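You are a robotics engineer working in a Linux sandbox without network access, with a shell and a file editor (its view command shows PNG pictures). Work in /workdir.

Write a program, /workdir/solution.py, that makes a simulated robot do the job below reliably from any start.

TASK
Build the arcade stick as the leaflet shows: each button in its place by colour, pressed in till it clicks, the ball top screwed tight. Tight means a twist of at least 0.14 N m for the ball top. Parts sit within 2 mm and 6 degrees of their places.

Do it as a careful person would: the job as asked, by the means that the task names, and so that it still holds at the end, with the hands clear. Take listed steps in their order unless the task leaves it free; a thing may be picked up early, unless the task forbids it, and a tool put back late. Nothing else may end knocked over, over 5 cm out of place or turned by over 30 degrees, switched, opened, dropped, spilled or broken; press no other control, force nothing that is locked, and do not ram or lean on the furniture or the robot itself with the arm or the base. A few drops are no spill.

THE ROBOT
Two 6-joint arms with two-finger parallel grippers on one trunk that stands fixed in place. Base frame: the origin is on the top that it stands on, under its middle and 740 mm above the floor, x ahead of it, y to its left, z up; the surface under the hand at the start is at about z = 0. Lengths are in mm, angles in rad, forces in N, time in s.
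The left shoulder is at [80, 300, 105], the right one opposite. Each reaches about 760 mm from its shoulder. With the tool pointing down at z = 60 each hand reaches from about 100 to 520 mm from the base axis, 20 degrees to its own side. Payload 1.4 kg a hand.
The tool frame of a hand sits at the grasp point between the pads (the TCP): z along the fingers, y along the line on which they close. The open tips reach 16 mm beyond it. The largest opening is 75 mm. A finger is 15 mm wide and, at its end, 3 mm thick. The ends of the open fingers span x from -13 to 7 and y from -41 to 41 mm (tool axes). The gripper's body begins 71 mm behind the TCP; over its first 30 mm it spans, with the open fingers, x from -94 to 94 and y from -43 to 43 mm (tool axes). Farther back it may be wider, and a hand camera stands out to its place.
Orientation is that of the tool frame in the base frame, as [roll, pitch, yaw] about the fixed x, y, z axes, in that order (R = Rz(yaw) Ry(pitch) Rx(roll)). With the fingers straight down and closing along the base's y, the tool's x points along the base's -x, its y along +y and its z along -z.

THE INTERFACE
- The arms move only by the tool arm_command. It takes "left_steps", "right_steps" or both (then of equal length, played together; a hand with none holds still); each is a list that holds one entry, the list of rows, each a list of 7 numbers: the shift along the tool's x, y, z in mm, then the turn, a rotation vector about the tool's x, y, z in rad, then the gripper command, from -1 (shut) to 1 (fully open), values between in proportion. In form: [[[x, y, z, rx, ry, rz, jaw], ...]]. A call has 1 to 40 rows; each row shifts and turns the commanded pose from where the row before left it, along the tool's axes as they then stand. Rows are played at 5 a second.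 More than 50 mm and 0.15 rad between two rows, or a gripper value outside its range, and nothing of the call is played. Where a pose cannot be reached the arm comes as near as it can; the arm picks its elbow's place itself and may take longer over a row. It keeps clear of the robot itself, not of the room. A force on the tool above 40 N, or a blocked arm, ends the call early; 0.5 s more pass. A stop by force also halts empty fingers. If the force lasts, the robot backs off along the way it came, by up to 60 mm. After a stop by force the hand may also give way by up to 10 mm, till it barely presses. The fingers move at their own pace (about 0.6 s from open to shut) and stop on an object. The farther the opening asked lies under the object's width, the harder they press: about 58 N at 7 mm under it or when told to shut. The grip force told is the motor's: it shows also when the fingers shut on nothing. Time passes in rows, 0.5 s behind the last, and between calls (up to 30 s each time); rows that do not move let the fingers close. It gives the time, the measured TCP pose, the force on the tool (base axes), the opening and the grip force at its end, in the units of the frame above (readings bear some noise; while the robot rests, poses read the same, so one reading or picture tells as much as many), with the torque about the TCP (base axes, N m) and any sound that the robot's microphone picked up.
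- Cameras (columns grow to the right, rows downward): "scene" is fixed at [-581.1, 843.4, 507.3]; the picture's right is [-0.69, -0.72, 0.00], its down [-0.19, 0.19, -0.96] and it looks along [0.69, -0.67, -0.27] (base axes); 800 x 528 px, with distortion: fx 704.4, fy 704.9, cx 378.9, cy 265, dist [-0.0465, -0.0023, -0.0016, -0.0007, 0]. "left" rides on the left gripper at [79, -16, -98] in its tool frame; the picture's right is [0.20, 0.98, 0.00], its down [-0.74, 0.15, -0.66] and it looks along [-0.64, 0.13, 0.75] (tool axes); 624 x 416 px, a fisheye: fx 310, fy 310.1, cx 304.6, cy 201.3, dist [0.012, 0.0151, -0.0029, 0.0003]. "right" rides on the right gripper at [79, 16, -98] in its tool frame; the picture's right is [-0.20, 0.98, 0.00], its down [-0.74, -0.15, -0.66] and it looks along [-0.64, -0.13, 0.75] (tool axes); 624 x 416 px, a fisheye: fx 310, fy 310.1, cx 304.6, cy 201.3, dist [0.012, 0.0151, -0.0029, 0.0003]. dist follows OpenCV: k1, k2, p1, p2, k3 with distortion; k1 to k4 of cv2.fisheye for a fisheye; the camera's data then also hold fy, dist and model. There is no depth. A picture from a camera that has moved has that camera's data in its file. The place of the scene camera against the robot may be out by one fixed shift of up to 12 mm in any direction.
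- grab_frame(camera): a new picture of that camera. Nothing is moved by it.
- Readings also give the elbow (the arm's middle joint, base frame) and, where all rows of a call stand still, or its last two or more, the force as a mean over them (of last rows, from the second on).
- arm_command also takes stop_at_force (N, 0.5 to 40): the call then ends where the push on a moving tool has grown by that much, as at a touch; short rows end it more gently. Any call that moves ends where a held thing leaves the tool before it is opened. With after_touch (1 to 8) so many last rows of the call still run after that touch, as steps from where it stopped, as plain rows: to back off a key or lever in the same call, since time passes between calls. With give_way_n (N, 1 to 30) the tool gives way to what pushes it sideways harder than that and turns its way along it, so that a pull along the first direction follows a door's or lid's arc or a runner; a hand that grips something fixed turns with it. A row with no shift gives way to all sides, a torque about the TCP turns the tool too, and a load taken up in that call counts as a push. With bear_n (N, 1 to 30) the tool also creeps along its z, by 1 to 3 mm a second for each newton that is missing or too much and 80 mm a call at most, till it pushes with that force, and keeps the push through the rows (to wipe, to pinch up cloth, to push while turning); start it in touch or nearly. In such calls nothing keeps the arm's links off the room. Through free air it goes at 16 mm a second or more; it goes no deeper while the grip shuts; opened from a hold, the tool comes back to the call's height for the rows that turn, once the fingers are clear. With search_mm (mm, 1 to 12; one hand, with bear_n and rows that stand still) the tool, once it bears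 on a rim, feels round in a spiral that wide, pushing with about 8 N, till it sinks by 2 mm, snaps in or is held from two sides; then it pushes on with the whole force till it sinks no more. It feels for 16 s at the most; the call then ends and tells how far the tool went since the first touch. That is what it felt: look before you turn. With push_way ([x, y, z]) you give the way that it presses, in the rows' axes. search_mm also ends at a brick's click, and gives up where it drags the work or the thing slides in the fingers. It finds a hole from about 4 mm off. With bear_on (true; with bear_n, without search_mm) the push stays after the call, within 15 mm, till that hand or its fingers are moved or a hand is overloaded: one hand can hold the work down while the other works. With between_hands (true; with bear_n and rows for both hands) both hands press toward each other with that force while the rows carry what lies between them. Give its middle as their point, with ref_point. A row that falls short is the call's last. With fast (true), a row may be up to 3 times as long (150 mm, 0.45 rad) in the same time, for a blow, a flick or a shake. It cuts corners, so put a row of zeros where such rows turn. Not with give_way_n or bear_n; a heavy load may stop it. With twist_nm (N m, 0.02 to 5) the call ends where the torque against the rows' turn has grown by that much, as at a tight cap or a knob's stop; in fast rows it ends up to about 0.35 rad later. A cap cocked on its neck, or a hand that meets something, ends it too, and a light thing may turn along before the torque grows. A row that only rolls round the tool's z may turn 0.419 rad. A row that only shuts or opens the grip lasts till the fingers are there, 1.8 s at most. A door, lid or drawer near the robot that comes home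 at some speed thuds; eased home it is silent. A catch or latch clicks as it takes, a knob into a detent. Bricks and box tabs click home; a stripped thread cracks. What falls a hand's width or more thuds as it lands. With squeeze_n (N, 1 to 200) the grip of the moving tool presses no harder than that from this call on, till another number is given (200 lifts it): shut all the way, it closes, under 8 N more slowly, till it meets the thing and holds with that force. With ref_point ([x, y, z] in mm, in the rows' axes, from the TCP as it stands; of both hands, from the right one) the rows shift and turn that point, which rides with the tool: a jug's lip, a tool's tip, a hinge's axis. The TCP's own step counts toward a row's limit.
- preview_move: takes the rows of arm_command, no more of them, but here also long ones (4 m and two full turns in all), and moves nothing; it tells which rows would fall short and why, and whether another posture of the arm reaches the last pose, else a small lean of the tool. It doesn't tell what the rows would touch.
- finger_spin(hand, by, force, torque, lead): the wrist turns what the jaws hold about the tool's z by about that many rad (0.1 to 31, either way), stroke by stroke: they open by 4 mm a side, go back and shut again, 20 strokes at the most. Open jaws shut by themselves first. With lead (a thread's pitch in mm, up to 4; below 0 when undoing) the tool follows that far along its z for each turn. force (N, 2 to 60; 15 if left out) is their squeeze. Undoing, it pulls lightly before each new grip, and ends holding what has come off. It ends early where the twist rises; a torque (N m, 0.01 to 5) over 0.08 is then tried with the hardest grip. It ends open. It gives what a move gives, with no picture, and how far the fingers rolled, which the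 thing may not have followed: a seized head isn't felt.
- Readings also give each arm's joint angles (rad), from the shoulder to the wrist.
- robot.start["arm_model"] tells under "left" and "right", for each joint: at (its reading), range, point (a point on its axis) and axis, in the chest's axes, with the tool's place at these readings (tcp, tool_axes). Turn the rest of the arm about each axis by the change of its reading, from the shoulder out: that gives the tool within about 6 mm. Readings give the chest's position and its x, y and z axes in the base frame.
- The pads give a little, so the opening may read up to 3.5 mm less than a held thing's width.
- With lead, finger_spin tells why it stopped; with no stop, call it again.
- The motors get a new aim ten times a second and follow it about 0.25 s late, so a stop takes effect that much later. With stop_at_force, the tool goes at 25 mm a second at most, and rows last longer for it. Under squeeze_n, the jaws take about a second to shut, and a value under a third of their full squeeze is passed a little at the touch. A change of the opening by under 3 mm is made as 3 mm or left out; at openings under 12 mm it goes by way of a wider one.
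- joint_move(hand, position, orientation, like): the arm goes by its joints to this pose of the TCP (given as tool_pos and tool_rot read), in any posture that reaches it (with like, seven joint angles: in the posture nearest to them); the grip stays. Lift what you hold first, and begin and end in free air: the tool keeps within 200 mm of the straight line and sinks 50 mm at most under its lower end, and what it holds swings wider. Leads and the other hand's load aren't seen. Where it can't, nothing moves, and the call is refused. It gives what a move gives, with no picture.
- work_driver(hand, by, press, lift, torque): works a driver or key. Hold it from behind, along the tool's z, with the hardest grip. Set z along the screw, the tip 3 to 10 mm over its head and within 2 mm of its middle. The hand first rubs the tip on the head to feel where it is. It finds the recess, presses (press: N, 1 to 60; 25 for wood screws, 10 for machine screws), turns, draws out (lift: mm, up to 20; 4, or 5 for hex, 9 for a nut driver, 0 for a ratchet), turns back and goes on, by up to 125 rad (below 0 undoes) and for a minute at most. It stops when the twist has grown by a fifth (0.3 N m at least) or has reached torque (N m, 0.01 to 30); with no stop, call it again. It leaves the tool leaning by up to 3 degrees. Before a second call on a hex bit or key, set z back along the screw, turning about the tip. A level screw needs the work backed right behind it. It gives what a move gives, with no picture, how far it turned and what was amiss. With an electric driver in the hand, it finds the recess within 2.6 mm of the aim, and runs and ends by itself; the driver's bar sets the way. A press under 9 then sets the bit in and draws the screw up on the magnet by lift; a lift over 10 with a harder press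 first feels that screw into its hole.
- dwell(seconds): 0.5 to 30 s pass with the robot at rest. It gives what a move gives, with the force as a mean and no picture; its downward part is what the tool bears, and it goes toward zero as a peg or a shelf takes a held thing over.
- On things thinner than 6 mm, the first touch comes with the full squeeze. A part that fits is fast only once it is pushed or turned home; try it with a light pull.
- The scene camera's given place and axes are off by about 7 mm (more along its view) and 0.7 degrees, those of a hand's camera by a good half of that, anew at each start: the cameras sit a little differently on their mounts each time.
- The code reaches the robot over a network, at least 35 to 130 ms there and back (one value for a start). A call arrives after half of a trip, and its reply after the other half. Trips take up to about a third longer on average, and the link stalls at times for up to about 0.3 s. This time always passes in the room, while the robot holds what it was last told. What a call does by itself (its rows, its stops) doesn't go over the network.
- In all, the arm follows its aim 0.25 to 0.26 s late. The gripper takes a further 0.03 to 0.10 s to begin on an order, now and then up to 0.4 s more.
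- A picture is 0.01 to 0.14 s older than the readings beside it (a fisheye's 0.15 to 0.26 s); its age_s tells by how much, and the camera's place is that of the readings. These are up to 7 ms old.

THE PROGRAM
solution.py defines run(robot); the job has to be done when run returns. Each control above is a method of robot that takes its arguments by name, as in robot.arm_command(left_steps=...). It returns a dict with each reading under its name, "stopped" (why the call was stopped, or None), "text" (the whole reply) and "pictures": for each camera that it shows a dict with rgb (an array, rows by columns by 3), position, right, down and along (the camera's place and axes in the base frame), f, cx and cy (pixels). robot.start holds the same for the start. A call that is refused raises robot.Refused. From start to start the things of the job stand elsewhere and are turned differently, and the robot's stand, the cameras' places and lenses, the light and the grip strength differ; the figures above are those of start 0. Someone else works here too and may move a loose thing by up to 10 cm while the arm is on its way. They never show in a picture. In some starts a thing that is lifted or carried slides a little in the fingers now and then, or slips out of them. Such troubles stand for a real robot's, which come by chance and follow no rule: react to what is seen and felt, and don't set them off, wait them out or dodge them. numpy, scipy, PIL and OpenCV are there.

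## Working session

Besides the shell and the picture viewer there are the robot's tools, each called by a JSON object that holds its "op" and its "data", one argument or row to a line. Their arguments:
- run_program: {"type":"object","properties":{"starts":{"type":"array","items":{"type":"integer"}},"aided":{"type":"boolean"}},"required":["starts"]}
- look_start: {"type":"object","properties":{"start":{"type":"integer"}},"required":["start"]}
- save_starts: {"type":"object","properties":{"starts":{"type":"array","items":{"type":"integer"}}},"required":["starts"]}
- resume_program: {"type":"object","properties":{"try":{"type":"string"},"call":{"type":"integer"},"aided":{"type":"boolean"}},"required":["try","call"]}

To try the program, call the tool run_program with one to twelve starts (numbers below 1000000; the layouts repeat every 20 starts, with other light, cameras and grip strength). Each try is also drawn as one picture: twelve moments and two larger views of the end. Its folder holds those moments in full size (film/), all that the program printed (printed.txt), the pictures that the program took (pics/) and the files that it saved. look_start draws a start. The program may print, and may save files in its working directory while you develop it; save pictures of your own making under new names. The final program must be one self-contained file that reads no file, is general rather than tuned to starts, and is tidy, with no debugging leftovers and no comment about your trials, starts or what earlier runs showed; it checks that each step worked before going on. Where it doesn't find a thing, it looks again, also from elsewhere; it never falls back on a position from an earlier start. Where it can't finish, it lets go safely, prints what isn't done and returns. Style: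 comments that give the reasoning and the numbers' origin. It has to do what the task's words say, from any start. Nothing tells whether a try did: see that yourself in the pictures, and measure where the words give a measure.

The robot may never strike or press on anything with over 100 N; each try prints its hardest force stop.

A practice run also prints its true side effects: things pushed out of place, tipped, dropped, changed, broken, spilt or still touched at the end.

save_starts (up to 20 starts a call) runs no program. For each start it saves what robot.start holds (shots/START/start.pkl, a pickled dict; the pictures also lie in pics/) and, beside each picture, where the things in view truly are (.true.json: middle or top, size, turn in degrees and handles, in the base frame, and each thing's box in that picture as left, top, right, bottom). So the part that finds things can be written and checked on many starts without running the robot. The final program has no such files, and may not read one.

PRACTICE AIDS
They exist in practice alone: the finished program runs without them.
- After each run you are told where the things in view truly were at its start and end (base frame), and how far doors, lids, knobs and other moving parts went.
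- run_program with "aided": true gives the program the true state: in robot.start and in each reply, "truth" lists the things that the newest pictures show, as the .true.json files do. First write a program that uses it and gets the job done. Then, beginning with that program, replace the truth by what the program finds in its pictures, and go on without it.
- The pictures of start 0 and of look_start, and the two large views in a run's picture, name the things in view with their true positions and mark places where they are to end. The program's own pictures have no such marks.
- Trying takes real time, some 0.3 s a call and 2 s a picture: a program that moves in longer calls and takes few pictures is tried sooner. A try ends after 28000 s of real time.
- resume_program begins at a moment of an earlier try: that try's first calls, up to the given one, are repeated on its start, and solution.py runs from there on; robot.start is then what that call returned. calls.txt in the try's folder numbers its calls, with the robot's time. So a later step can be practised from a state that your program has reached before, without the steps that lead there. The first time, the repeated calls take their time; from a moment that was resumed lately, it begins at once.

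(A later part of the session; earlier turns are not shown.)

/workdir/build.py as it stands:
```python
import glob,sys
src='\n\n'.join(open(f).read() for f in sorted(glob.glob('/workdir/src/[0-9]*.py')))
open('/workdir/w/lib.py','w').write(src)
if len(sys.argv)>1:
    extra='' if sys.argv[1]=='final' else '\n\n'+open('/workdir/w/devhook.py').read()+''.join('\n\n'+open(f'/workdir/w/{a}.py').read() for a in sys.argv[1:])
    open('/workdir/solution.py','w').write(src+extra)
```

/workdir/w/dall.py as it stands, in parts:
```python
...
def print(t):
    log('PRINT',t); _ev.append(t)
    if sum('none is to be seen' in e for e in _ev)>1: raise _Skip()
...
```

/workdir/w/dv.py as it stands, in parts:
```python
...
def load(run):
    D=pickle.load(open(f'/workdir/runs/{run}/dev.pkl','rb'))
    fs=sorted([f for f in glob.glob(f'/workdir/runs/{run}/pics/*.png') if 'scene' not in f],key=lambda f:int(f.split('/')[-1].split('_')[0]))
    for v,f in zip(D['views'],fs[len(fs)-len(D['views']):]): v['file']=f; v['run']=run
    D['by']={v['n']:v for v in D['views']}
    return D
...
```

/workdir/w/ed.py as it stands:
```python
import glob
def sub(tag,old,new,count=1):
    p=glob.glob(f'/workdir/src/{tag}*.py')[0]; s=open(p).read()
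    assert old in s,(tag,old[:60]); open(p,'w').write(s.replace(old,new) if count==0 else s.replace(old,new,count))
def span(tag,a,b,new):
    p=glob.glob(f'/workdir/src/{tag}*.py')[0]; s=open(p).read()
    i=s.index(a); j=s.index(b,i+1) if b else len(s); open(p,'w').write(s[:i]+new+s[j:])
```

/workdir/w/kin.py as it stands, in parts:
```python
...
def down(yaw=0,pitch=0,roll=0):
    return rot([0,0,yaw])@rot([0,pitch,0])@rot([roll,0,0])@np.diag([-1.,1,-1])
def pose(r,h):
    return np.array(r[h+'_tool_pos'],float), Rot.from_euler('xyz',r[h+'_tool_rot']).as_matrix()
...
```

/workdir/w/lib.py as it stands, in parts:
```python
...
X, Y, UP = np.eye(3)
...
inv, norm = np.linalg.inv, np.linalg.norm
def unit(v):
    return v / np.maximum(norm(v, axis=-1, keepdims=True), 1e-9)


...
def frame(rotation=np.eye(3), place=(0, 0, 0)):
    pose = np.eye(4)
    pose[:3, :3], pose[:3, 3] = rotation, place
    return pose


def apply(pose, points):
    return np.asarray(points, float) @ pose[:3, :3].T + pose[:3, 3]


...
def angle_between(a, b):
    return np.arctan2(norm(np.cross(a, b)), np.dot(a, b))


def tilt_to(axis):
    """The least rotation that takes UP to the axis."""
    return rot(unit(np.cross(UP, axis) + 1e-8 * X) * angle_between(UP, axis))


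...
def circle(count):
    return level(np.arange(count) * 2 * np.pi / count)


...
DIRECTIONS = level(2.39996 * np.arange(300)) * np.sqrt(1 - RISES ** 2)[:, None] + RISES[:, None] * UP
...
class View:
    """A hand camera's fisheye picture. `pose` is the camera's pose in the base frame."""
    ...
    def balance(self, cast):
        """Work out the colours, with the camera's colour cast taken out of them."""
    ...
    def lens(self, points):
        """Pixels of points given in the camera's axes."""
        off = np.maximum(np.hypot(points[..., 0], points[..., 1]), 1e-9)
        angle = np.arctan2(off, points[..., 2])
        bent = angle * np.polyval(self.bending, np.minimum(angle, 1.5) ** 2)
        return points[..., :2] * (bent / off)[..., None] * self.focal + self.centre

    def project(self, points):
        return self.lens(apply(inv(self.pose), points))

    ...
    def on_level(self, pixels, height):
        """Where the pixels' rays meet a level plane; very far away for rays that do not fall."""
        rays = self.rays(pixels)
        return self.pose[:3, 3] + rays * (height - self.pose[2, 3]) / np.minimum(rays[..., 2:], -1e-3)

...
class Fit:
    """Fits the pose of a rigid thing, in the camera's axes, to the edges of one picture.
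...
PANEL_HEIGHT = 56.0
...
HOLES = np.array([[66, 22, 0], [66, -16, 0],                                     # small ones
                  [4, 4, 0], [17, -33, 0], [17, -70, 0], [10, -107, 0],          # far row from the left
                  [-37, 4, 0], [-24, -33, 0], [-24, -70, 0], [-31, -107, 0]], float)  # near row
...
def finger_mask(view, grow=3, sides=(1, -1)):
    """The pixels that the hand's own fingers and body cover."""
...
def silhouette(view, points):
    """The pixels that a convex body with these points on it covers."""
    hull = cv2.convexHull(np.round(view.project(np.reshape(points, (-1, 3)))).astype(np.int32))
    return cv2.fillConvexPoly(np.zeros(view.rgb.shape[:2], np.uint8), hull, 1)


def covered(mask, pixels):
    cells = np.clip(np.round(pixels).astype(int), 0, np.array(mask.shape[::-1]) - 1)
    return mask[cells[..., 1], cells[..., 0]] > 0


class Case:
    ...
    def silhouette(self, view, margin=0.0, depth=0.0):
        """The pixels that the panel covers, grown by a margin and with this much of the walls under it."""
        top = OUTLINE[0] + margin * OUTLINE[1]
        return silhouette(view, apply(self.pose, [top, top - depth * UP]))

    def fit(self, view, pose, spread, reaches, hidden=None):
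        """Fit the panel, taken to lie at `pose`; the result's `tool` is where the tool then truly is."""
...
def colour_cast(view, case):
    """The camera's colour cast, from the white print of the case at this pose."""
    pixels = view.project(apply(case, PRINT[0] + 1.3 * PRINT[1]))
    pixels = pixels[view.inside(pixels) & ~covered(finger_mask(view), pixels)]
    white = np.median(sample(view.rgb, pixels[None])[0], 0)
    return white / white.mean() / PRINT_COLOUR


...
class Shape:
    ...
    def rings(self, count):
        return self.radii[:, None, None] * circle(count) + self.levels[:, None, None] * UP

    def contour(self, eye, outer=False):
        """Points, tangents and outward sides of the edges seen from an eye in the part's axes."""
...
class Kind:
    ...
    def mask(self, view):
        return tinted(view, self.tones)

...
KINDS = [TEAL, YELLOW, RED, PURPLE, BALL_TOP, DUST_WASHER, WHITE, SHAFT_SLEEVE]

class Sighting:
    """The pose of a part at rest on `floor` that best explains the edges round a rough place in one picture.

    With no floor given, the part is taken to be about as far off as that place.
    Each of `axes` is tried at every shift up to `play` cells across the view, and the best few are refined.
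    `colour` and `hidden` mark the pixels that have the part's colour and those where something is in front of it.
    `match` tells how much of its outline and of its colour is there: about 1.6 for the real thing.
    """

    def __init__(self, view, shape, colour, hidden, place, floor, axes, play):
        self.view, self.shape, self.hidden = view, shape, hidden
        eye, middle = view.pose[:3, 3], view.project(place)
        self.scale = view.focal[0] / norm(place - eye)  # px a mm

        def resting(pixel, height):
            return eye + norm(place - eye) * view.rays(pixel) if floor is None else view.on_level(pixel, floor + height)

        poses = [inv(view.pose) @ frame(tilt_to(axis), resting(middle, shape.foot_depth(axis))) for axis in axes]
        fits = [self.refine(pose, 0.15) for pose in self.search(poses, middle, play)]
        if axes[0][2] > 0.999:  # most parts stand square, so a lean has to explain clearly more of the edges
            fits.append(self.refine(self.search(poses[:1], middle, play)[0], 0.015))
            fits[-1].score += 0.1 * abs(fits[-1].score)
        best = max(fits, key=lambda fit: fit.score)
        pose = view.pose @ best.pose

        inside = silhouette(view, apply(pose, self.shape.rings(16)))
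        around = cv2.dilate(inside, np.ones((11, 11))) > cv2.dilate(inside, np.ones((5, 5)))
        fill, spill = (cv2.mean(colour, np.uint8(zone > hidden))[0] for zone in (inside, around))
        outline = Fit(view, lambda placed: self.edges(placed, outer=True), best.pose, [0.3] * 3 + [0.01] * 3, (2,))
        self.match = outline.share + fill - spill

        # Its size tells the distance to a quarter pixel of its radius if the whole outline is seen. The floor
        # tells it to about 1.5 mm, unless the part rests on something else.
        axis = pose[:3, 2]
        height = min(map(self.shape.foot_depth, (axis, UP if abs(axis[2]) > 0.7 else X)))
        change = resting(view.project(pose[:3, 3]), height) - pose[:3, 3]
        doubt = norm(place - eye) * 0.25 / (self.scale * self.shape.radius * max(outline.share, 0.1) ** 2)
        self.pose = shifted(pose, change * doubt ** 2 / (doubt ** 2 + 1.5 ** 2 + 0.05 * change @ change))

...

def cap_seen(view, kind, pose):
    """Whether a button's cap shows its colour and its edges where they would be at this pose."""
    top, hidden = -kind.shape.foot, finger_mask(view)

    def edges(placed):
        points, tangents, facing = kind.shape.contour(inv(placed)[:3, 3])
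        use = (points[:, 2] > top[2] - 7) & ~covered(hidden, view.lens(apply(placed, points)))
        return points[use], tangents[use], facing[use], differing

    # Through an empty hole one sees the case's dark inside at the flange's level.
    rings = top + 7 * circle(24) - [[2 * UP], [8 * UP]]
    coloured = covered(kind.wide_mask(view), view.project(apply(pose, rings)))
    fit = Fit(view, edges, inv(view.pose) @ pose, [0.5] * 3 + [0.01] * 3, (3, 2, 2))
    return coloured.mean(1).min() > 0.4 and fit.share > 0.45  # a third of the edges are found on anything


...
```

```bash
cd /workdir; cp /tmp/src_030/* src/; python3 build.py; grep -n "class Fit" -A62 src/20_view.py; grep -n "snaps" src/*.py; cd w; OMP_NUM_THREADS=1 python3 hang.py 040 v | head -120
```

```text
92:class Fit:
93-    """Fits the pose of a rigid thing, in the camera's axes, to the edges of one picture.
94-
95-    edges(pose) gives, in the thing's own axes, the points of its visible edges, their tangents and
96-    the side that they face, and the contrast function that is high across them. `spread` tells how far
97-    (mm and rad, along the guess's axes) the pose may lie from the guess; `reaches` are the search
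98-    lengths (px) of the rounds.
99-    """
100-    LEAST_CONTRAST = 10  # grey levels over two pixels, about three times the cameras' grain
101-    EDGE_ERROR = 0.8     # px; more than one edge's scatter, since neighbouring edges err together
102-
103-    def __init__(self, view, edges, guess, spread, reaches, start=None):
104-        self.pose = guess if start is None else start
105-        self.found, self.share = 0, 0.0
106-        prior = np.diag(np.asarray(spread, float) ** -2)
107-        self.knowledge = np.zeros((6, 6))
108-        for reach in reaches:
109-            points, tangents, facing, contrast = edges(self.pose)
110-            if len(points) < 8:
111-                self.found, self.share = 0, 0.0
112-                return
113-            pixels = view.lens(apply(self.pose, points))
114-            normals = unit(view.lens(apply(self.pose, points + 0.05 * tangents)) - pixels)[:, ::-1] * [-1, 1]
115-            outward = view.lens(apply(self.pose, points + 0.05 * facing)) - pixels
116-            normals *= np.sign(np.sum(normals * outward, 1))[:, None]
117-            offsets, strength = find_edges(view, pixels, normals, reach, contrast)
118-            seen = pixels + offsets[:, None] * normals
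119-            usable = (strength > self.LEAST_CONTRAST) & view.inside(pixels)
120-
121-            def misses(pose):
122-                return np.sum((view.lens(apply(pose, points)) - seen) * normals, 1)
123-
124-            for _ in range(3):
125-                miss = misses(self.pose)
126-                slope = np.stack([misses(self.pose @ twist(d)) - miss for d in 1e-4 * np.eye(6)], 1) / 1e-4
127-                weight = usable / (1 + (miss / (0.3 * reach)) ** 2) ** 2 / self.EDGE_ERROR ** 2
128-                self.knowledge = slope.T @ (slope * weight[:, None])
129-                pull = slope.T @ (weight * miss) + prior @ step_between(guess, self.pose)
130-                self.pose = self.pose @ twist(-np.linalg.solve(self.knowledge + prior, pull))
131-            self.found = int(np.sum(usable & (np.abs(misses(self.pose)) < 1)))
132-            self.share = self.found / max(np.sum(view.inside(pixels)), 1)
src/30_arm.py:50:        self.snaps = 0              # how many have been heard during this arm's moves
src/30_arm.py:166:        self.snaps += "snap" in self.reply["text"] or "click" in self.reply["text"]
src/80_job.py:249:        top, snaps, idle = shifted(hand.tool, miss), hand.snaps, hand.push
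src/80_job.py:252:            if hand.snaps > snaps or hand.push - idle > 28:
src/80_job.py:255:        if hand.snaps == snaps:
400 417 red  75 up 0.80 end 0.21 old 2,2 80d 1 new 2,2 80d 1.70
400 420 red  75 up 0.23 end 0.06 old 3,-1 72d 1 None
400 424 red  75 up -0.04 end -0.01 old 4,-1 74d 1 None
400 530 yell 54 up 0.79 end 0.66 old 6,7 1d 1 new 6,7 1d 1.52
400 532 yell 54 up 0.34 end 0.95 old 3,2 1d 1 None
400 534 yell 54 up 0.30 end 0.94 old 3,3 8d 1 None
400 538 yell 54 up 0.11 end 0.87 old 1,-0 6d 1 None
403 140 whit 23 up 0.86 end 0.61 old 6,7 16d 1 new 6,7 16d 1.76
403 142 whit 23 up 0.82 end 0.53 old 126,7 23d 0 new 4,5 59d 1.78
403 153 whit 23 up 0.80 end 0.80 old 3,4 87d 1 new 4,3 92d 1.43
403 156 whit 23 up 0.48 end 0.37 old 3,4 87d 0 None
403 160 whit 23 up 0.28 end 0.19 old 3,4 87d 0 None
403 315 teal 51 up 0.75 end 0.95 old 10,8 6d 1 new 10,8 6d 1.09
403 317 teal 51 up 0.30 end 0.92 old 10,4 6d 1 None
403 320 teal 51 up 0.94 end 0.49 old 2,7 6d 0 new 2,7 51d 0.36
403 515 teal 127 up 0.90 end -0.56 old 5,6 127d 0 new 5,6 127d 0.52
403 541 teal 127 up 0.82 end -0.76 old 8,6 102d 1 new 8,6 102d 1.31
403 544 teal 127 up 0.46 end -0.98 old 9,1 102d 1 None
403 547 teal 127 up 0.49 end -0.99 old 10,1 104d 1 None
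403 549 teal 127 up 0.42 end -0.98 old 10,1 101d 1 None
403 553 teal 127 up 0.29 end -0.94 old 10,1 101d 0 None
403 579 teal 127 up 0.78 end -0.76 old 12,6 95d 1 new 6,6 127d 0.28
403 582 teal 127 up 0.50 end -0.99 old 9,3 101d 1 None
403 584 teal 127 up 0.47 end -0.99 old 9,3 100d 1 None
403 586 teal 127 up 0.45 end -0.98 old 9,2 100d 1 None
403 590 teal 127 up 0.29 end -0.93 old 9,2 100d 0 None
403 757 yell 43 up 0.84 end 0.29 old 7,7 1d 1 new 7,7 41d 1.43
403 759 yell 43 up 0.88 end 0.35 old 6,7 46d 1 new 6,7 46d 1.48
403 761 yell 43 up 0.63 end -0.06 old 12,5 39d 1 new 10,8 106d 1.27
403 763 yell 43 up 0.65 end -0.05 old 8,8 105d 1 new 16,8 80d 1.26
403 766 yell 43 up 0.22 end -0.49 old 10,0 102d 1 None
403 768 yell 43 up 0.22 end -0.49 old 9,1 98d 1 None
403 772 yell 43 up 0.10 end -0.58 old 9,-1 93d 1 None
403 800 yell 45 up 0.74 end 0.52 old 7,5 60d 1 new 7,5 60d 1.65
403 803 yell 45 up 0.84 end 0.42 old 7,6 53d 1 new 7,6 53d 1.60
403 806 yell 45 up 0.92 end 0.92 old 6,7 31d 1 new 4,9 166d 1.61
403 808 yell 45 up 0.64 end 0.75 old 9,7 14d 1 new 9,7 14d 1.23
403 811 yell 45 up 0.41 end -0.28 old 5,0 15d 1 None
403 813 yell 45 up 0.38 end -0.35 old 4,0 15d 1 None
403 817 yell 45 up 0.29 end -0.45 old 5,0 4d 1 None
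403 1007 red  15 up 0.69 end 0.71 old 8,8 15d 0 new 14,8 15d 1.02
406 223 whit 60 up 0.99 end 0.42 old 1,4 12d 1 None
406 225 whit 60 up 0.99 end 0.43 old 1,4 13d 1 None
406 229 whit 60 up 0.99 end 0.43 old 2,4 12d 1 None
406 367 teal 51 up 0.82 end 0.66 old 4,7 10d 1 new 4,7 10d 1.41
406 370 teal 51 up 0.59 end -0.23 old 11,6 140d 1 new 11,6 140d 1.23
406 416 teal 54 up 0.46 end -0.40 old 8,4 130d 1 None
406 418 teal 54 up 0.40 end -0.41 old 8,2 131d 1 None
406 420 teal 54 up 0.45 end -0.33 old 8,2 130d 1 None
406 424 teal 54 up 0.23 end -0.52 old 8,2 130d 0 None
406 464 teal 58 up 0.87 end 0.77 old 3,6 58d 0 new 3,6 58d 0.28
406 498 teal 56 up 0.97 end 0.39 old 2,7 56d 0 new 2,7 56d 0.52
406 508 teal 56 up 0.81 end -0.03 old 6,7 36d 1 new 8,7 147d 1.37
406 511 teal 56 up 0.92 end 0.83 old 3,7 36d 0 new 3,7 56d 0.18
406 593 teal 51 up 0.82 end 0.08 old 5,7 172d 1 new 3,7 51d 0.32
406 595 teal 51 up 0.49 end -0.36 old 8,-0 175d 1 None
406 597 teal 51 up 0.44 end -0.42 old 7,-1 174d 1 None
406 599 teal 51 up 0.51 end -0.34 old 7,-0 176d 1 None
406 603 teal 51 up 0.28 end -0.57 old 7,-0 176d 0 None
406 630 teal 46 up 0.82 end 0.16 old 8,7 163d 1 new 8,7 163d 1.37
406 632 teal 46 up 0.56 end -0.14 old 10,7 163d 0 new 10,7 46d 0.38
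409 329 red  128 up 0.75 end -0.98 old 11,7 109d 1 new 11,7 109d 1.19
409 331 red  128 up 0.43 end -0.96 old 12,2 110d 1 None
409 335 red  128 up 0.27 end -0.91 old 12,2 110d 0 None
409 361 red  140 up 0.68 end -0.95 old 12,5 130d 1 new 12,5 130d 1.09
409 364 red  140 up 0.20 end -0.74 old 12,5 130d 0 None
409 368 red  140 up -0.01 end -0.59 old 12,5 130d 0 None
409 503 purp 52 up 0.70 end 0.22 old 10,6 137d 1 new 10,6 137d 1.18
409 505 purp 52 up 0.34 end 0.12 old 10,6 137d 0 None
409 509 purp 58 up 0.11 end -0.04 old 9,6 131d 0 None
409 537 purp 53 up 0.92 end 0.55 old 1,7 53d 0 new 4,5 175d 1.44
409 620 purp 52 up 0.98 end 0.49 old 2,7 52d 0 new 2,7 52d 0.64
409 630 purp 52 up 0.84 end 0.16 old 9,8 175d 1 new 9,7 158d 1.15
409 942 red  49 up 0.80 end 0.71 old 4,7 8d 1 new 4,7 8d 1.50
409 944 red  49 up 0.45 end 0.97 old 6,1 2d 1 None
409 946 red  49 up 0.41 end 0.95 old 4,4 6d 1 None
409 950 red  49 up 0.21 end 0.88 old 4,4 6d 0 None
412 401 purp 41 up 0.82 end 0.49 old 5,7 60d 1 new 6,8 5d 1.50
412 403 purp 41 up 0.82 end 0.28 old 6,7 40d 1 new 6,7 40d 1.38
412 405 purp 41 up 0.82 end 0.24 old 9,7 165d 1 new 9,7 165d 1.39
412 408 purp 41 up 0.42 end -0.25 old 9,0 170d 1 None
412 410 purp 41 up 0.35 end -0.34 old 9,-0 170d 1 None
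412 414 purp 41 up 0.16 end -0.52 old 10,-1 169d 1 None
412 447 purp 45 up 0.93 end 0.74 old 4,8 161d 1 new 4,8 161d 1.67
412 450 purp 45 up 0.41 end -0.35 old 3,-2 163d 1 None
412 452 purp 45 up 0.36 end -0.40 old 3,-2 161d 1 None
412 454 purp 45 up 0.40 end -0.31 old 2,-1 168d 1 None
412 458 purp 45 up 0.18 end -0.52 old 2,-1 168d 1 None
412 499 purp 26 up 0.79 end 0.94 old 5,8 11d 1 new 3,8 23d 1.23
412 501 purp 26 up 0.72 end 0.95 old 5,8 14d 1 new 7,8 12d 1.16
412 503 purp 26 up 0.46 end 0.80 old 6,4 12d 1 None
412 505 purp 26 up 0.57 end 0.84 old 12,8 152d 1 new 15,7 12d 1.06
412 508 purp 26 up 0.43 end -0.01 old 7,-2 145d 1 None
412 510 purp 26 up 0.41 end -0.03 old 5,-2 141d 1 None
412 512 purp 26 up 0.39 end -0.06 old 5,-2 138d 1 None
412 516 purp 26 up 0.21 end -0.24 old 6,-0 134d 1 None
412 612 red  49 up 0.81 end 0.81 old 3,7 49d 0 new 3,7 49d 0.44
412 617 red  49 up 0.98 end 0.49 old 2,7 49d 0 new 2,7 49d 0.58
412 655 red  49 up 0.96 end 0.44 old 3,7 49d 0 new 3,7 49d 0.40
412 690 red  49 up 0.78 end 0.81 old 8,8 5d 1 new 4,7 49d 0.25
412 692 red  49 up 0.56 end 0.99 old 6,6 5d 1 None
412 694 red  49 up 0.53 end 0.99 old 6,6 8d 1 None
412 698 red  49 up 0.34 end 0.93 old 7,3 5d 1 None
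412 725 red  51 up 0.77 end 0.88 old 8,7 4d 1 new 4,7 51d 0.84
412 727 red  51 up 0.99 end 0.55 old 1,7 4d 0 new 2,8 85d 1.21
412 730 red  51 up 0.85 end 0.80 old 4,7 51d 0 new 4,7 51d 0.69
412 745 red  51 up 0.98 end 0.47 old 2,7 51d 0 new 2,7 51d 0.48
412 757 red  51 up 0.96 end 0.39 old 4,7 51d 0 new 4,7 51d 0.52
412 806 red  51 up 0.77 end 0.90 old 11,8 22d 1 new 11,8 24d 1.12
412 808 red  51 up 0.35 end 0.84 old 13,2 25d 1 None
412 810 red  51 up 0.39 end 0.78 old 12,3 22d 1 None
412 814 red  51 up 0.24 end 0.72 old 13,1 21d 1 None
112 blobs 52 sure 35 xy [ 7.  11.3] z [4.9 7.1 8.3] axis [ 15.5  59.7 133.2 161.9] good 0
```

```bash
cd /workdir/w; cat > hg.py <<'E'
import pickle,glob,sys,numpy as np
from lib import *
S=set()
for run in sorted(glob.glob('/workdir/runs/0[2-4]*_*')):
    try: D=pickle.load(open(run+'/dev.pkl','rb'))
    except Exception: continue
    for r in D.get('rec',[]):
        if r['what']!='measure' or 'button' not in r['kind'] or r.get('true') is None or not -12<r['true'][2]<32: continue
        t=r['true']; k=norm(HOLES-t,axis=1).argmin(); d=t-HOLES[k]
        S.add((int(r['tilt']),int(round(norm(d[:2]))),int(round(d[2])),r['kind'][:4],int(k),run[-16:]))
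for s in sorted(S): print(*s)
E
python3 hg.py | awk '{printf "%s | ", $0; if (NR%2==0) print ""}' | head -90; grep -n "HOLES" ../src/40_case.py
```

```text
0 0 -8 whit 0 uns/023_start140 | 0 0 -8 whit 0 uns/023_start142 | 
0 0 -8 whit 0 uns/023_start143 | 0 0 -8 whit 0 uns/023_start144 | 
0 0 -8 whit 0 uns/023_start145 | 0 0 -8 whit 0 uns/023_start146 | 
0 0 -8 whit 0 uns/023_start148 | 0 0 -8 whit 0 uns/023_start149 | 
0 0 -8 whit 0 uns/024_start151 | 0 0 -8 whit 0 uns/024_start152 | 
0 0 -8 whit 0 uns/024_start154 | 0 0 -8 whit 0 uns/024_start155 | 
0 0 -8 whit 0 uns/024_start156 | 0 0 -8 whit 0 uns/024_start158 | 
0 0 -8 whit 0 uns/024_start159 | 0 0 -8 whit 0 uns/025_start160 | 
0 0 -8 whit 0 uns/025_start161 | 0 0 -8 whit 0 uns/025_start163 | 
0 0 -8 whit 0 uns/025_start164 | 0 0 -8 whit 0 uns/025_start165 | 
0 0 -8 whit 0 uns/025_start166 | 0 0 -8 whit 0 uns/025_start167 | 
0 0 -8 whit 0 uns/025_start168 | 0 0 -8 whit 0 uns/025_start169 | 
0 0 -8 whit 0 uns/026_start186 | 0 0 -8 whit 0 uns/028_start223 | 
0 0 -8 whit 0 uns/028_start224 | 0 0 -8 whit 0 uns/028_start232 | 
0 0 -8 whit 0 uns/028_start234 | 0 0 -8 whit 0 uns/028_start236 | 
0 0 -8 whit 0 uns/040_start400 | 0 0 -8 whit 0 uns/040_start403 | 
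0 0 -8 whit 0 uns/040_start406 | 0 0 -8 whit 0 uns/040_start409 | 
0 0 -8 whit 1 uns/023_start141 | 0 0 -8 whit 1 uns/023_start143 | 
0 0 -8 whit 1 uns/025_start166 | 0 0 -8 whit 1 uns/028_start233 | 
0 0 -8 whit 1 uns/040_start406 | 0 0 -8 yell 3 uns/023_start144 | 
0 0 -7 whit 0 uns/026_start186 | 0 0 -7 whit 1 uns/024_start151 | 
0 1 -8 whit 0 uns/024_start157 | 0 1 -8 whit 0 uns/025_start163 | 
0 1 -8 whit 1 uns/024_start157 | 0 12 16 teal 9 uns/024_start153 | 
0 28 16 red  0 uns/023_start145 | 0 28 16 yell 5 uns/028_start223 | 
0 29 16 purp 8 uns/028_start235 | 0 29 16 red  4 uns/024_start156 | 
0 32 16 red  4 uns/028_start234 | 0 35 16 purp 0 uns/024_start152 | 
0 35 16 red  4 uns/024_start157 | 0 36 16 purp 5 uns/028_start224 | 
0 37 16 yell 4 uns/028_start232 | 0 45 16 purp 0 uns/024_start150 | 
0 48 16 teal 2 uns/028_start234 | 0 50 16 red  5 uns/023_start149 | 
0 51 16 red  5 uns/024_start155 | 0 56 16 yell 5 uns/025_start165 | 
0 59 16 red  5 uns/028_start223 | 0 66 16 red  5 uns/025_start164 | 
0 66 16 whit 0 uns/028_start232 | 0 67 16 red  5 uns/025_start168 | 
0 67 16 teal 0 uns/028_start235 | 0 71 16 red  0 uns/024_start157 | 
0 71 16 teal 0 uns/024_start156 | 0 76 16 teal 0 uns/025_start160 | 
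0 78 16 teal 0 uns/028_start232 | 0 85 16 teal 0 uns/025_start162 | 
0 86 16 red  6 uns/025_start160 | 0 86 16 whit 0 uns/023_start149 | 
0 87 16 teal 0 uns/028_start223 | 0 88 16 teal 0 uns/028_start233 | 
0 92 16 teal 0 uns/025_start164 | 0 114 16 teal 0 uns/028_start238 | 
0 119 16 teal 0 uns/025_start161 | 6 0 -4 yell 8 uns/028_start224 | 
7 0 -4 yell 8 uns/028_start224 | 12 2 9 whit 1 uns/025_start168 | 
15 2 8 red  4 uns/040_start403 | 23 3 9 whit 0 uns/040_start403 | 
26 3 9 purp 5 uns/024_start154 | 26 3 9 purp 5 uns/040_start412 | 
29 4 9 purp 5 uns/040_start409 | 29 4 10 teal 9 uns/024_start153 | 
30 4 9 purp 5 uns/024_start154 | 31 4 9 whit 0 uns/040_start403 | 
33 4 9 purp 5 uns/040_start412 | 34 4 9 red  4 uns/040_start403 | 
34 4 9 yell 3 uns/040_start403 | 35 4 9 purp 5 uns/024_start154 | 
35 4 9 purp 7 uns/024_start154 | 36 4 9 purp 5 uns/024_start154 | 
37 4 9 purp 5 uns/040_start412 | 38 5 9 purp 5 uns/040_start412 | 
41 5 9 purp 5 uns/040_start412 | 43 3 9 yell 3 uns/040_start403 | 
44 6 9 whit 1 uns/040_start406 | 45 4 9 purp 5 uns/040_start412 | 
45 5 9 yell 3 uns/040_start403 | 46 4 9 teal 3 uns/040_start406 | 
49 4 9 red  6 uns/040_start409 | 49 4 9 red  6 uns/040_start412 | 
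50 4 9 teal 2 uns/040_start406 | 51 4 9 red  6 uns/040_start412 | 
51 4 9 teal 2 uns/040_start403 | 51 4 9 teal 3 uns/040_start406 | 
51 5 9 teal 2 uns/040_start406 | 52 4 9 purp 5 uns/040_start409 | 
52 5 9 purp 5 uns/040_start409 | 53 4 9 purp 5 uns/040_start409 | 
54 4 9 teal 2 uns/040_start406 | 54 4 9 yell 8 uns/040_start400 | 
56 4 9 teal 2 uns/040_start406 | 58 4 9 purp 5 uns/040_start409 | 
58 4 10 teal 2 uns/040_start406 | 60 6 9 whit 1 uns/040_start406 | 
75 0 13 red  6 uns/040_start400 | 85 31 13 whit 6 uns/025_start169 | 
85 48 16 purp 6 uns/025_start160 | 85 52 16 red  0 uns/028_start224 | 
85 62 16 red  6 uns/023_start147 | 85 63 16 red  4 uns/024_start152 | 
85 109 16 teal 0 uns/028_start235 | 86 25 16 purp 1 uns/040_start409 | 
91 38 15 red  9 uns/040_start409 | 122 4 10 red  7 uns/028_start236 | 
127 4 10 teal 6 uns/040_start403 | 128 4 10 red  7 uns/040_start409 | 
138 3 10 red  6 uns/028_start237 | 140 4 10 red  7 uns/040_start409 | 
180 1 12 red  6 uns/028_start237 | 180 2 12 red  6 uns/028_start237 | 
8:HOLES = np.array([[66, 22, 0], [66, -16, 0],                                     # small ones
25:    rings = [(hole, r, r + RING_WIDTH, 28) for hole, r in zip(HOLES, HOLE_RADII)] + [(SHAFT, *SHAFT_RING, 48)]
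57:        for centre, radius in zip([*HOLES, SHAFT], [*(HOLE_RADII + RING_WIDTH / 2), np.mean(SHAFT_RING)]):
117:                    keep &= norm((passing - HOLES[k])[:, :2], axis=1) > HOLE_RADII[k] + 4.5 - height * 0.8
```

```bash
cd /workdir/w; grep -n "DIRECTIONS\|RISES" ../src/10_geometry.py ../src/20_view.py; grep -n "def silhouette" -A12 ../src/20_view.py; sed -n 5,16p ../src/40_case.py
cat > hang2.py <<'E'
"""try the hole-prior fit on recorded views"""
import pickle,glob,sys,json,cv2,time,numpy as np
from multiprocessing import Pool
from lib import *
np.set_printoptions(precision=1,suppress=True,linewidth=200); cv2.setNumThreads(1)
def load(run):
    try: D=pickle.load(open(run+'/dev.pkl','rb'))
    except Exception: return []
    V=D['views']
    fs=sorted([f for f in glob.glob(run+'/pics/*.png') if 'scene' not in f],key=lambda f:int(f.split('/')[-1].split('_')[0]))[-len(V):]
    F={v['n']:(v,f) for v,f in zip(V,fs)}; out=[]; done=set()
    for r in D['rec']:
        if r['what']!='measure' or 'button' not in r['kind'] or r['true'] is None or not 0<r['true'][2]<20 or (r['n'],r['kind']) in done or r['n'] not in F: continue
        v,f=F[r['n']]; t=r['true']; C=r['case']
        if norm((HOLES-t)[:,:2],axis=1).min()>40 or norm(apply(inv(C),r['pose'][:3,3])-t)>25: continue
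        if 'fetch' not in v['where'] and 'recover' not in v['where']: continue
        done.add((r['n'],r['kind']))
        out.append(dict(run=run[-12:],n=r['n'],kind=r['kind'],tilt=r['tilt'],t=t,C=C,v=v,f=f))
    return out
if __name__=='__main__':
    R=sum(Pool(4).map(load,sorted(glob.glob('/workdir/runs/0[2-4]*_*'))),[])
    pickle.dump(R,open('/tmp/hang.pkl','wb')); print(len(R),sum(r['t'][2]<11 for r in R))
E
OMP_NUM_THREADS=1 python3 hang2.py
```

```text
../src/10_geometry.py:85:RISES = np.linspace(1, -1, 300)
../src/10_geometry.py:86:DIRECTIONS = level(2.39996 * np.arange(300)) * np.sqrt(1 - RISES ** 2)[:, None] + RISES[:, None] * UP
# All sizes were measured on rectified pictures of the kit.
PANEL_HEIGHT = 56.0
PANEL_HALF = np.array([95.0, 145.0])
HOLES = np.array([[66, 22, 0], [66, -16, 0],                                     # small ones
                  [4, 4, 0], [17, -33, 0], [17, -70, 0], [10, -107, 0],          # far row from the left
                  [-37, 4, 0], [-24, -33, 0], [-24, -70, 0], [-31, -107, 0]], float)  # near row
HOLE_RADII = np.array([12.0] * 2 + [15.0] * 8)
RING_WIDTH = 3.2  # the white ring printed round each hole
SHAFT = np.array([-4.0, 88.0, 0.0])
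SHAFT_RING = (25.0, 27.3)
WHITE_STRIPE = np.array([[-75.3, 140, 0], [-75.3, 61.5, 0], [-84.7, 26.7, 0], [-84.7, -125, 0]], float)
STRIPE_WIDTH = 3.2
277 192
```

```bash
cd /workdir/w; grep -n "def silhouette" -A10 ../src/*.py | head -40
cat > e_.py <<'E'
from ed import *
sub('50','''        pose = view.pose @ best.pose

        inside = silhouette(view, apply(pose, self.shape.rings(16)))
        around = cv2.dilate(inside, np.ones((11, 11))) > cv2.dilate(inside, np.ones((5, 5)))
        fill, spill = (cv2.mean(colour, np.uint8(zone > hidden))[0] for zone in (inside, around))
        outline = Fit(view, lambda placed: self.edges(placed, outer=True), best.pose, [0.3] * 3 + [0.01] * 3, (2,))
        self.match = outline.share + fill - spill
''','''        pose = view.pose @ best.pose
        outline = Fit(view, lambda placed: self.edges(placed, outer=True), best.pose, [0.3] * 3 + [0.01] * 3, (2,))
        self.match = outline.share + filling(view, apply(pose, shape.rings(16)), colour, hidden)
''')
sub('50','''class Sighting:
''','''def filling(view, points, colour, hidden):
    """How well a colour fills the silhouette of these points without spilling over it; 1 at best."""
    inside = silhouette(view, points)
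    around = cv2.dilate(inside, np.ones((11, 11))) > cv2.dilate(inside, np.ones((5, 5)))
    fill, spill = (cv2.mean(colour, np.uint8(zone > hidden))[0] for zone in (inside, around))
    return fill - spill


class Sighting:
''')
sub('50','''def cap_seen(''','''def hanging(view, shape, colour, hidden, hole):
    """The best match (as a Sighting's) and pose for a button that hangs askew in the hole at this place."""
    def edges(placed, outer=False):
        points, tangents, facing = shape.contour(inv(placed)[:3, 3], outer)
        seen = apply(placed, points)
        use = (apply(view.pose, seen)[:, 2] > hole[2] + 1) & ~covered(hidden, view.lens(seen))
        return points[use], tangents[use], facing[use], differing

    def judged(fit):
        outline = Fit(view, lambda placed: edges(placed, outer=True), fit.pose, [0.3] * 3 + [0.01] * 3, (2,))
        above = np.maximum(apply(view.pose @ fit.pose, shape.rings(16)), [-np.inf, -np.inf, hole[2]])
        return outline.share + filling(view, above, colour, hidden), view.pose @ fit.pose

    # The rim bears it with its middle 9 mm up and a little toward its lean; at a steep lean it may be cap down.
    guesses = [frame(tilt_to(end * (np.cos(lean) * UP + np.sin(lean) * way)), hole + 9 * UP + min(8 * lean, 4) * way)
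               for lean, end in ((0.25, 1), (0.5, 1), (0.75, 1), (1, 1), (0.7, -1), (0.95, -1))
               for way in circle(int(6 + 14 * lean))]
    fits = [Fit(view, edges, inv(view.pose) @ guess, [2, 2, 2, 0.1, 0.1, 0.01], (5, 4, 3, 2, 2)) for guess in guesses]
    return judged(max(fits, key=lambda fit: fit.found * (1 - 0.4 / max(fit.share, 0.01))))


def cap_seen(''')
E
python3 e_.py; cd ..; python3 build.py; cd w
cat > hang3.py <<'E'
import pickle,sys,cv2,time,numpy as np
from multiprocessing import Pool
from lib import *
cv2.setNumThreads(1)
def mk(r):
    v=r['v']; view=View(dict(v['pic'],rgb=cv2.imread(r['f'])[:,:,::-1]),v['opening']).place(v['tool'],v['mount'])
    try: view.balance(colour_cast(view,r['C']))
    except Exception: pass
    return view
def truth(r):
    C,t=r['C'],r['t']; k=norm(HOLES-t,axis=1).argmin(); a=np.radians(r['tilt'])
    return k,C[:3,:3]@(np.sign(np.cos(a))*np.sin(a)*unit((t-HOLES[k])*[1,1,0])+np.cos(a)*UP)
def one(r):
    view=mk(r); kind=[k for k in KINDS if k.name==r['kind']][0]; C,t=r['C'],r['t']; k,ax=truth(r)
    t0=time.time(); m,p=hanging(view,kind.shape,kind.mask(view),finger_mask(view),apply(C,HOLES[k])); dt=time.time()-t0
    place=view.on_level(view.project(apply(C,t)),PANEL_HEIGHT+16)
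    s=unit(view.pose[:3,3]-apply(C,t))
    if s[2]<.5: return None
    S=Sighting(view,kind.shape,kind.mask(view),finger_mask(view),place,PANEL_HEIGHT,DIRECTIONS,24)
    return dict(r,v=None,up=s[2],end=s@ax,d=norm(view.pose[:3,3]-apply(C,t)),m=m,e=norm(p[:3,3]-apply(C,t)),a=np.degrees(angle_between(p[:3,2],ax)),m0=S.match,e0=norm(S.pose[:3,3]-apply(C,t)),dt=dt,off=norm((t-HOLES[k])[:2]))
if __name__=='__main__':
    R=[r for r in Pool(4).map(one,pickle.load(open('/tmp/hang.pkl','rb'))) if r]; pickle.dump(R,open('/tmp/hang3.pkl','wb'))
    H=[r for r in R if r['t'][2]<11]; N=[r for r in R if r['t'][2]>=11]
    for nm,G in (('near',[r for r in H if r['d']<220]),('far',[r for r in H if r['d']>=220])):
        print(nm,len(G),'good',sum(r['a']<15 and r['e']<5 for r in G),'a',np.percentile([r['a'] for r in G],[25,50,75,90]).round(),'e',np.percentile([r['e'] for r in G],[50,90]).round(1),'m',np.percentile([r['m'] for r in G],[10,50,90]).round(2),'m-m0',np.percentile([r['m']-r['m0'] for r in G],[10,50,90]).round(2))
    print('neg',len(N),'m-m0',np.percentile([r['m']-r['m0'] for r in N],[10,50,90,100]).round(2),'dt',np.mean([r['dt'] for r in R]))
    if len(sys.argv)>1:
        for r in H:
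            if r['d']<220 and not(r['a']<15 and r['e']<5): print(r['run'],r['n'],r['kind'][:4],r['tilt'],'up %.2f end %.2f m %.2f m0 %.2f e %.1f a %.0f'%(r['up'],r['end'],r['m'],r['m0'],r['e'],r['a']))
E
OMP_NUM_THREADS=1 python3 hang3.py v
```

```text
../src/40_case.py:81:def silhouette(view, points):
../src/40_case.py-82-    """The pixels that a convex body with these points on it covers."""
../src/40_case.py-83-    hull = cv2.convexHull(np.round(view.project(np.reshape(points, (-1, 3)))).astype(np.int32))
../src/40_case.py-84-    return cv2.fillConvexPoly(np.zeros(view.rgb.shape[:2], np.uint8), hull, 1)
../src/40_case.py-85-
../src/40_case.py-86-
../src/40_case.py-87-def covered(mask, pixels):
../src/40_case.py-88-    cells = np.clip(np.round(pixels).astype(int), 0, np.array(mask.shape[::-1]) - 1)
../src/40_case.py-89-    return mask[cells[..., 1], cells[..., 0]] > 0
../src/40_case.py-90-
../src/40_case.py-91-
--
../src/40_case.py:99:    def silhouette(self, view, margin=0.0, depth=0.0):
../src/40_case.py-100-        """The pixels that the panel covers, grown by a margin and with this much of the walls under it."""
../src/40_case.py-101-        top = OUTLINE[0] + margin * OUTLINE[1]
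../src/40_case.py-102-        return silhouette(view, apply(self.pose, [top, top - depth * UP]))
../src/40_case.py-103-
../src/40_case.py-104-    def fit(self, view, pose, spread, reaches, hidden=None):
../src/40_case.py-105-        """Fit the panel, taken to lie at `pose`; the result's `tool` is where the tool then truly is."""
../src/40_case.py-106-        mask = finger_mask(view) if hidden is None else hidden
../src/40_case.py-107-        # The arm errs mostly by a turn about its fingertips, so the fit turns about them too.
../src/40_case.py-108-        pivot = apply(inv(pose), view.tool[:3, 3])
../src/40_case.py-109-
near 72 good 69 a [ 3.  5.  8. 11.] e [1.7 2.9] m [1.37 1.67 1.85] m-m0 [0.   0.37 1.25]
far 50 good 42 a [ 5.  7. 10. 79.] e [1.5 3.4] m [1.55 1.76 1.86] m-m0 [0.04 1.08 1.46]
neg 71 m-m0 [-1.45 -0.73  0.28  1.05] dt 4.877945955553203
025_start168 198 whit 12 up 0.64 end 0.48 m 0.90 m0 1.00 e 0.9 a 37
040_start403 582 teal 127 up 0.50 end 0.38 m 1.09 m0 0.86 e 1.2 a 166
040_start409 942 red  49 up 0.80 end 0.71 m 1.49 m0 1.49 e 6.9 a 7
```

```bash
cd /workdir/w; python3 - <<'E'
import pickle
R=pickle.load(open('/tmp/hang3.pkl','rb'))
for r in R:
    if (r['t'][2]>=11 and r['m']>r['m0']-.15) or (r['t'][2]<11 and (r['m']<r['m0']+.02 or r['a']>15)): print('NEG' if r['t'][2]>=11 else 'pos',r['run'],r['n'],r['kind'][:4],r['tilt'],'off %.0f d %.0f up %.2f m %.2f m0 %.2f e %.1f e0 %.1f a %.0f'%(r['off'],r['d'],r['up'],r['m'],r['m0'],r['e'],r['e0'],r['a']))
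E
```

```text
NEG 023_start145 204 red  0 off 28 d 309 up 0.92 m 1.06 m0 0.97 e 24.7 e0 12.8 a 156
pos 024_start153 459 teal 29 off 4 d 340 up 0.85 m 1.66 m0 1.55 e 2.5 e0 8.5 a 155
pos 024_start154 602 purp 35 off 4 d 313 up 0.90 m 1.47 m0 0.46 e 2.6 e0 23.8 a 76
NEG 024_start156 298 red  0 off 29 d 304 up 0.95 m 0.79 m0 0.69 e 27.4 e0 23.9 a 26
NEG 024_start157 295 red  0 off 35 d 312 up 0.91 m 1.64 m0 1.32 e 36.8 e0 1.3 a 159
pos 025_start168 179 whit 12 off 2 d 321 up 0.89 m 1.73 m0 1.31 e 2.6 e0 7.7 a 74
pos 025_start168 195 whit 12 off 2 d 166 up 0.78 m 1.42 m0 1.47 e 1.6 e0 7.2 a 0
pos 025_start168 198 whit 12 off 2 d 148 up 0.64 m 0.90 m0 1.00 e 0.9 e0 5.5 a 37
pos 025_start168 203 whit 12 off 2 d 386 up 0.78 m 1.24 m0 1.55 e 7.2 e0 5.9 a 55
pos 025_start168 216 whit 12 off 2 d 172 up 0.88 m 1.37 m0 1.48 e 0.8 e0 7.8 a 1
pos 025_start168 218 whit 12 off 2 d 164 up 0.75 m 1.32 m0 1.39 e 1.5 e0 7.5 a 0
pos 025_start168 220 whit 12 off 2 d 140 up 0.62 m 0.76 m0 0.77 e 1.8 e0 7.5 a 12
NEG 028_start223 238 yell 0 off 28 d 301 up 0.98 m 0.65 m0 0.77 e 27.6 e0 25.3 a 18
NEG 028_start232 237 yell 0 off 37 d 340 up 0.85 m 0.70 m0 0.64 e 38.4 e0 38.1 a 34
NEG 028_start234 285 red  0 off 32 d 293 up 0.98 m 0.72 m0 0.51 e 32.0 e0 29.2 a 21
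NEG 028_start235 368 purp 0 off 29 d 286 up 0.99 m 0.54 m0 0.53 e 27.4 e0 27.3 a 19
NEG 028_start235 416 purp 0 off 29 d 160 up 0.79 m 0.29 m0 0.01 e 28.8 e0 34.8 a 48
pos 028_start236 328 red  122 off 4 d 301 up 0.96 m 1.70 m0 0.67 e 1.1 e0 31.5 a 165
pos 028_start236 373 red  122 off 4 d 268 up 0.93 m 1.53 m0 0.07 e 1.2 e0 28.4 a 163
pos 028_start236 452 red  122 off 4 d 269 up 0.93 m 1.52 m0 1.56 e 1.6 e0 9.5 a 163
NEG 028_start237 268 red  180 off 2 d 318 up 0.90 m 1.73 m0 1.39 e 1.2 e0 4.7 a 46
NEG 028_start237 285 red  180 off 2 d 170 up 0.81 m 1.55 m0 1.50 e 1.3 e0 4.2 a 25
NEG 028_start237 299 red  180 off 1 d 318 up 0.90 m 1.72 m0 1.39 e 1.9 e0 4.8 a 120
NEG 028_start237 316 red  180 off 1 d 170 up 0.81 m 1.57 m0 1.50 e 2.8 e0 7.4 a 23
NEG 028_start237 319 red  180 off 1 d 160 up 0.71 m 1.50 m0 1.48 e 1.4 e0 6.9 a 56
NEG 028_start237 321 red  180 off 1 d 163 up 0.68 m 1.53 m0 1.45 e 2.6 e0 5.5 a 117
NEG 028_start237 325 red  180 off 1 d 145 up 0.56 m 1.39 m0 1.50 e 2.7 e0 3.7 a 115
NEG 028_start237 332 red  180 off 2 d 322 up 0.90 m 1.65 m0 1.46 e 4.1 e0 5.3 a 34
NEG 028_start237 349 red  180 off 2 d 170 up 0.80 m 1.44 m0 1.56 e 2.9 e0 4.1 a 25
NEG 028_start237 352 red  180 off 2 d 170 up 0.99 m 0.81 m0 0.43 e 5.1 e0 4.4 a 48
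NEG 028_start237 395 red  180 off 2 d 294 up 0.98 m 1.57 m0 1.20 e 5.2 e0 4.2 a 127
NEG 028_start237 440 red  180 off 2 d 171 up 0.81 m 1.49 m0 1.54 e 2.4 e0 4.5 a 24
NEG 040_start400 397 red  75 off 0 d 310 up 0.94 m 1.61 m0 0.56 e 6.4 e0 26.2 a 70
pos 040_start403 557 teal 127 off 4 d 327 up 0.90 m 1.15 m0 0.54 e 7.6 e0 19.9 a 107
pos 040_start403 582 teal 127 off 4 d 166 up 0.50 m 1.09 m0 0.86 e 1.2 e0 14.5 a 166
pos 040_start403 806 yell 45 off 5 d 172 up 0.92 m 1.90 m0 1.90 e 3.5 e0 8.9 a 1
pos 040_start406 202 whit 60 off 6 d 366 up 0.81 m 1.78 m0 1.84 e 1.1 e0 5.3 a 6
pos 040_start406 229 whit 60 off 6 d 134 up 0.99 m 1.31 m0 1.42 e 1.7 e0 3.2 a 5
NEG 040_start409 378 red  91 off 38 d 292 up 0.96 m 0.65 m0 0.66 e 35.4 e0 28.3 a 107
NEG 040_start409 398 red  91 off 38 d 161 up 0.97 m 0.46 m0 0.19 e 35.2 e0 31.6 a 120
NEG 040_start409 658 purp 86 off 25 d 316 up 0.87 m -0.11 m0 -0.02 e 27.1 e0 24.7 a 82
pos 040_start409 921 red  49 off 4 d 295 up 0.95 m 1.56 m0 1.55 e 2.9 e0 8.7 a 14
pos 040_start409 942 red  49 off 4 d 182 up 0.80 m 1.49 m0 1.49 e 6.9 e0 8.3 a 7
pos 040_start412 447 purp 45 off 4 d 169 up 0.93 m 1.70 m0 1.68 e 2.3 e0 9.4 a 0
```

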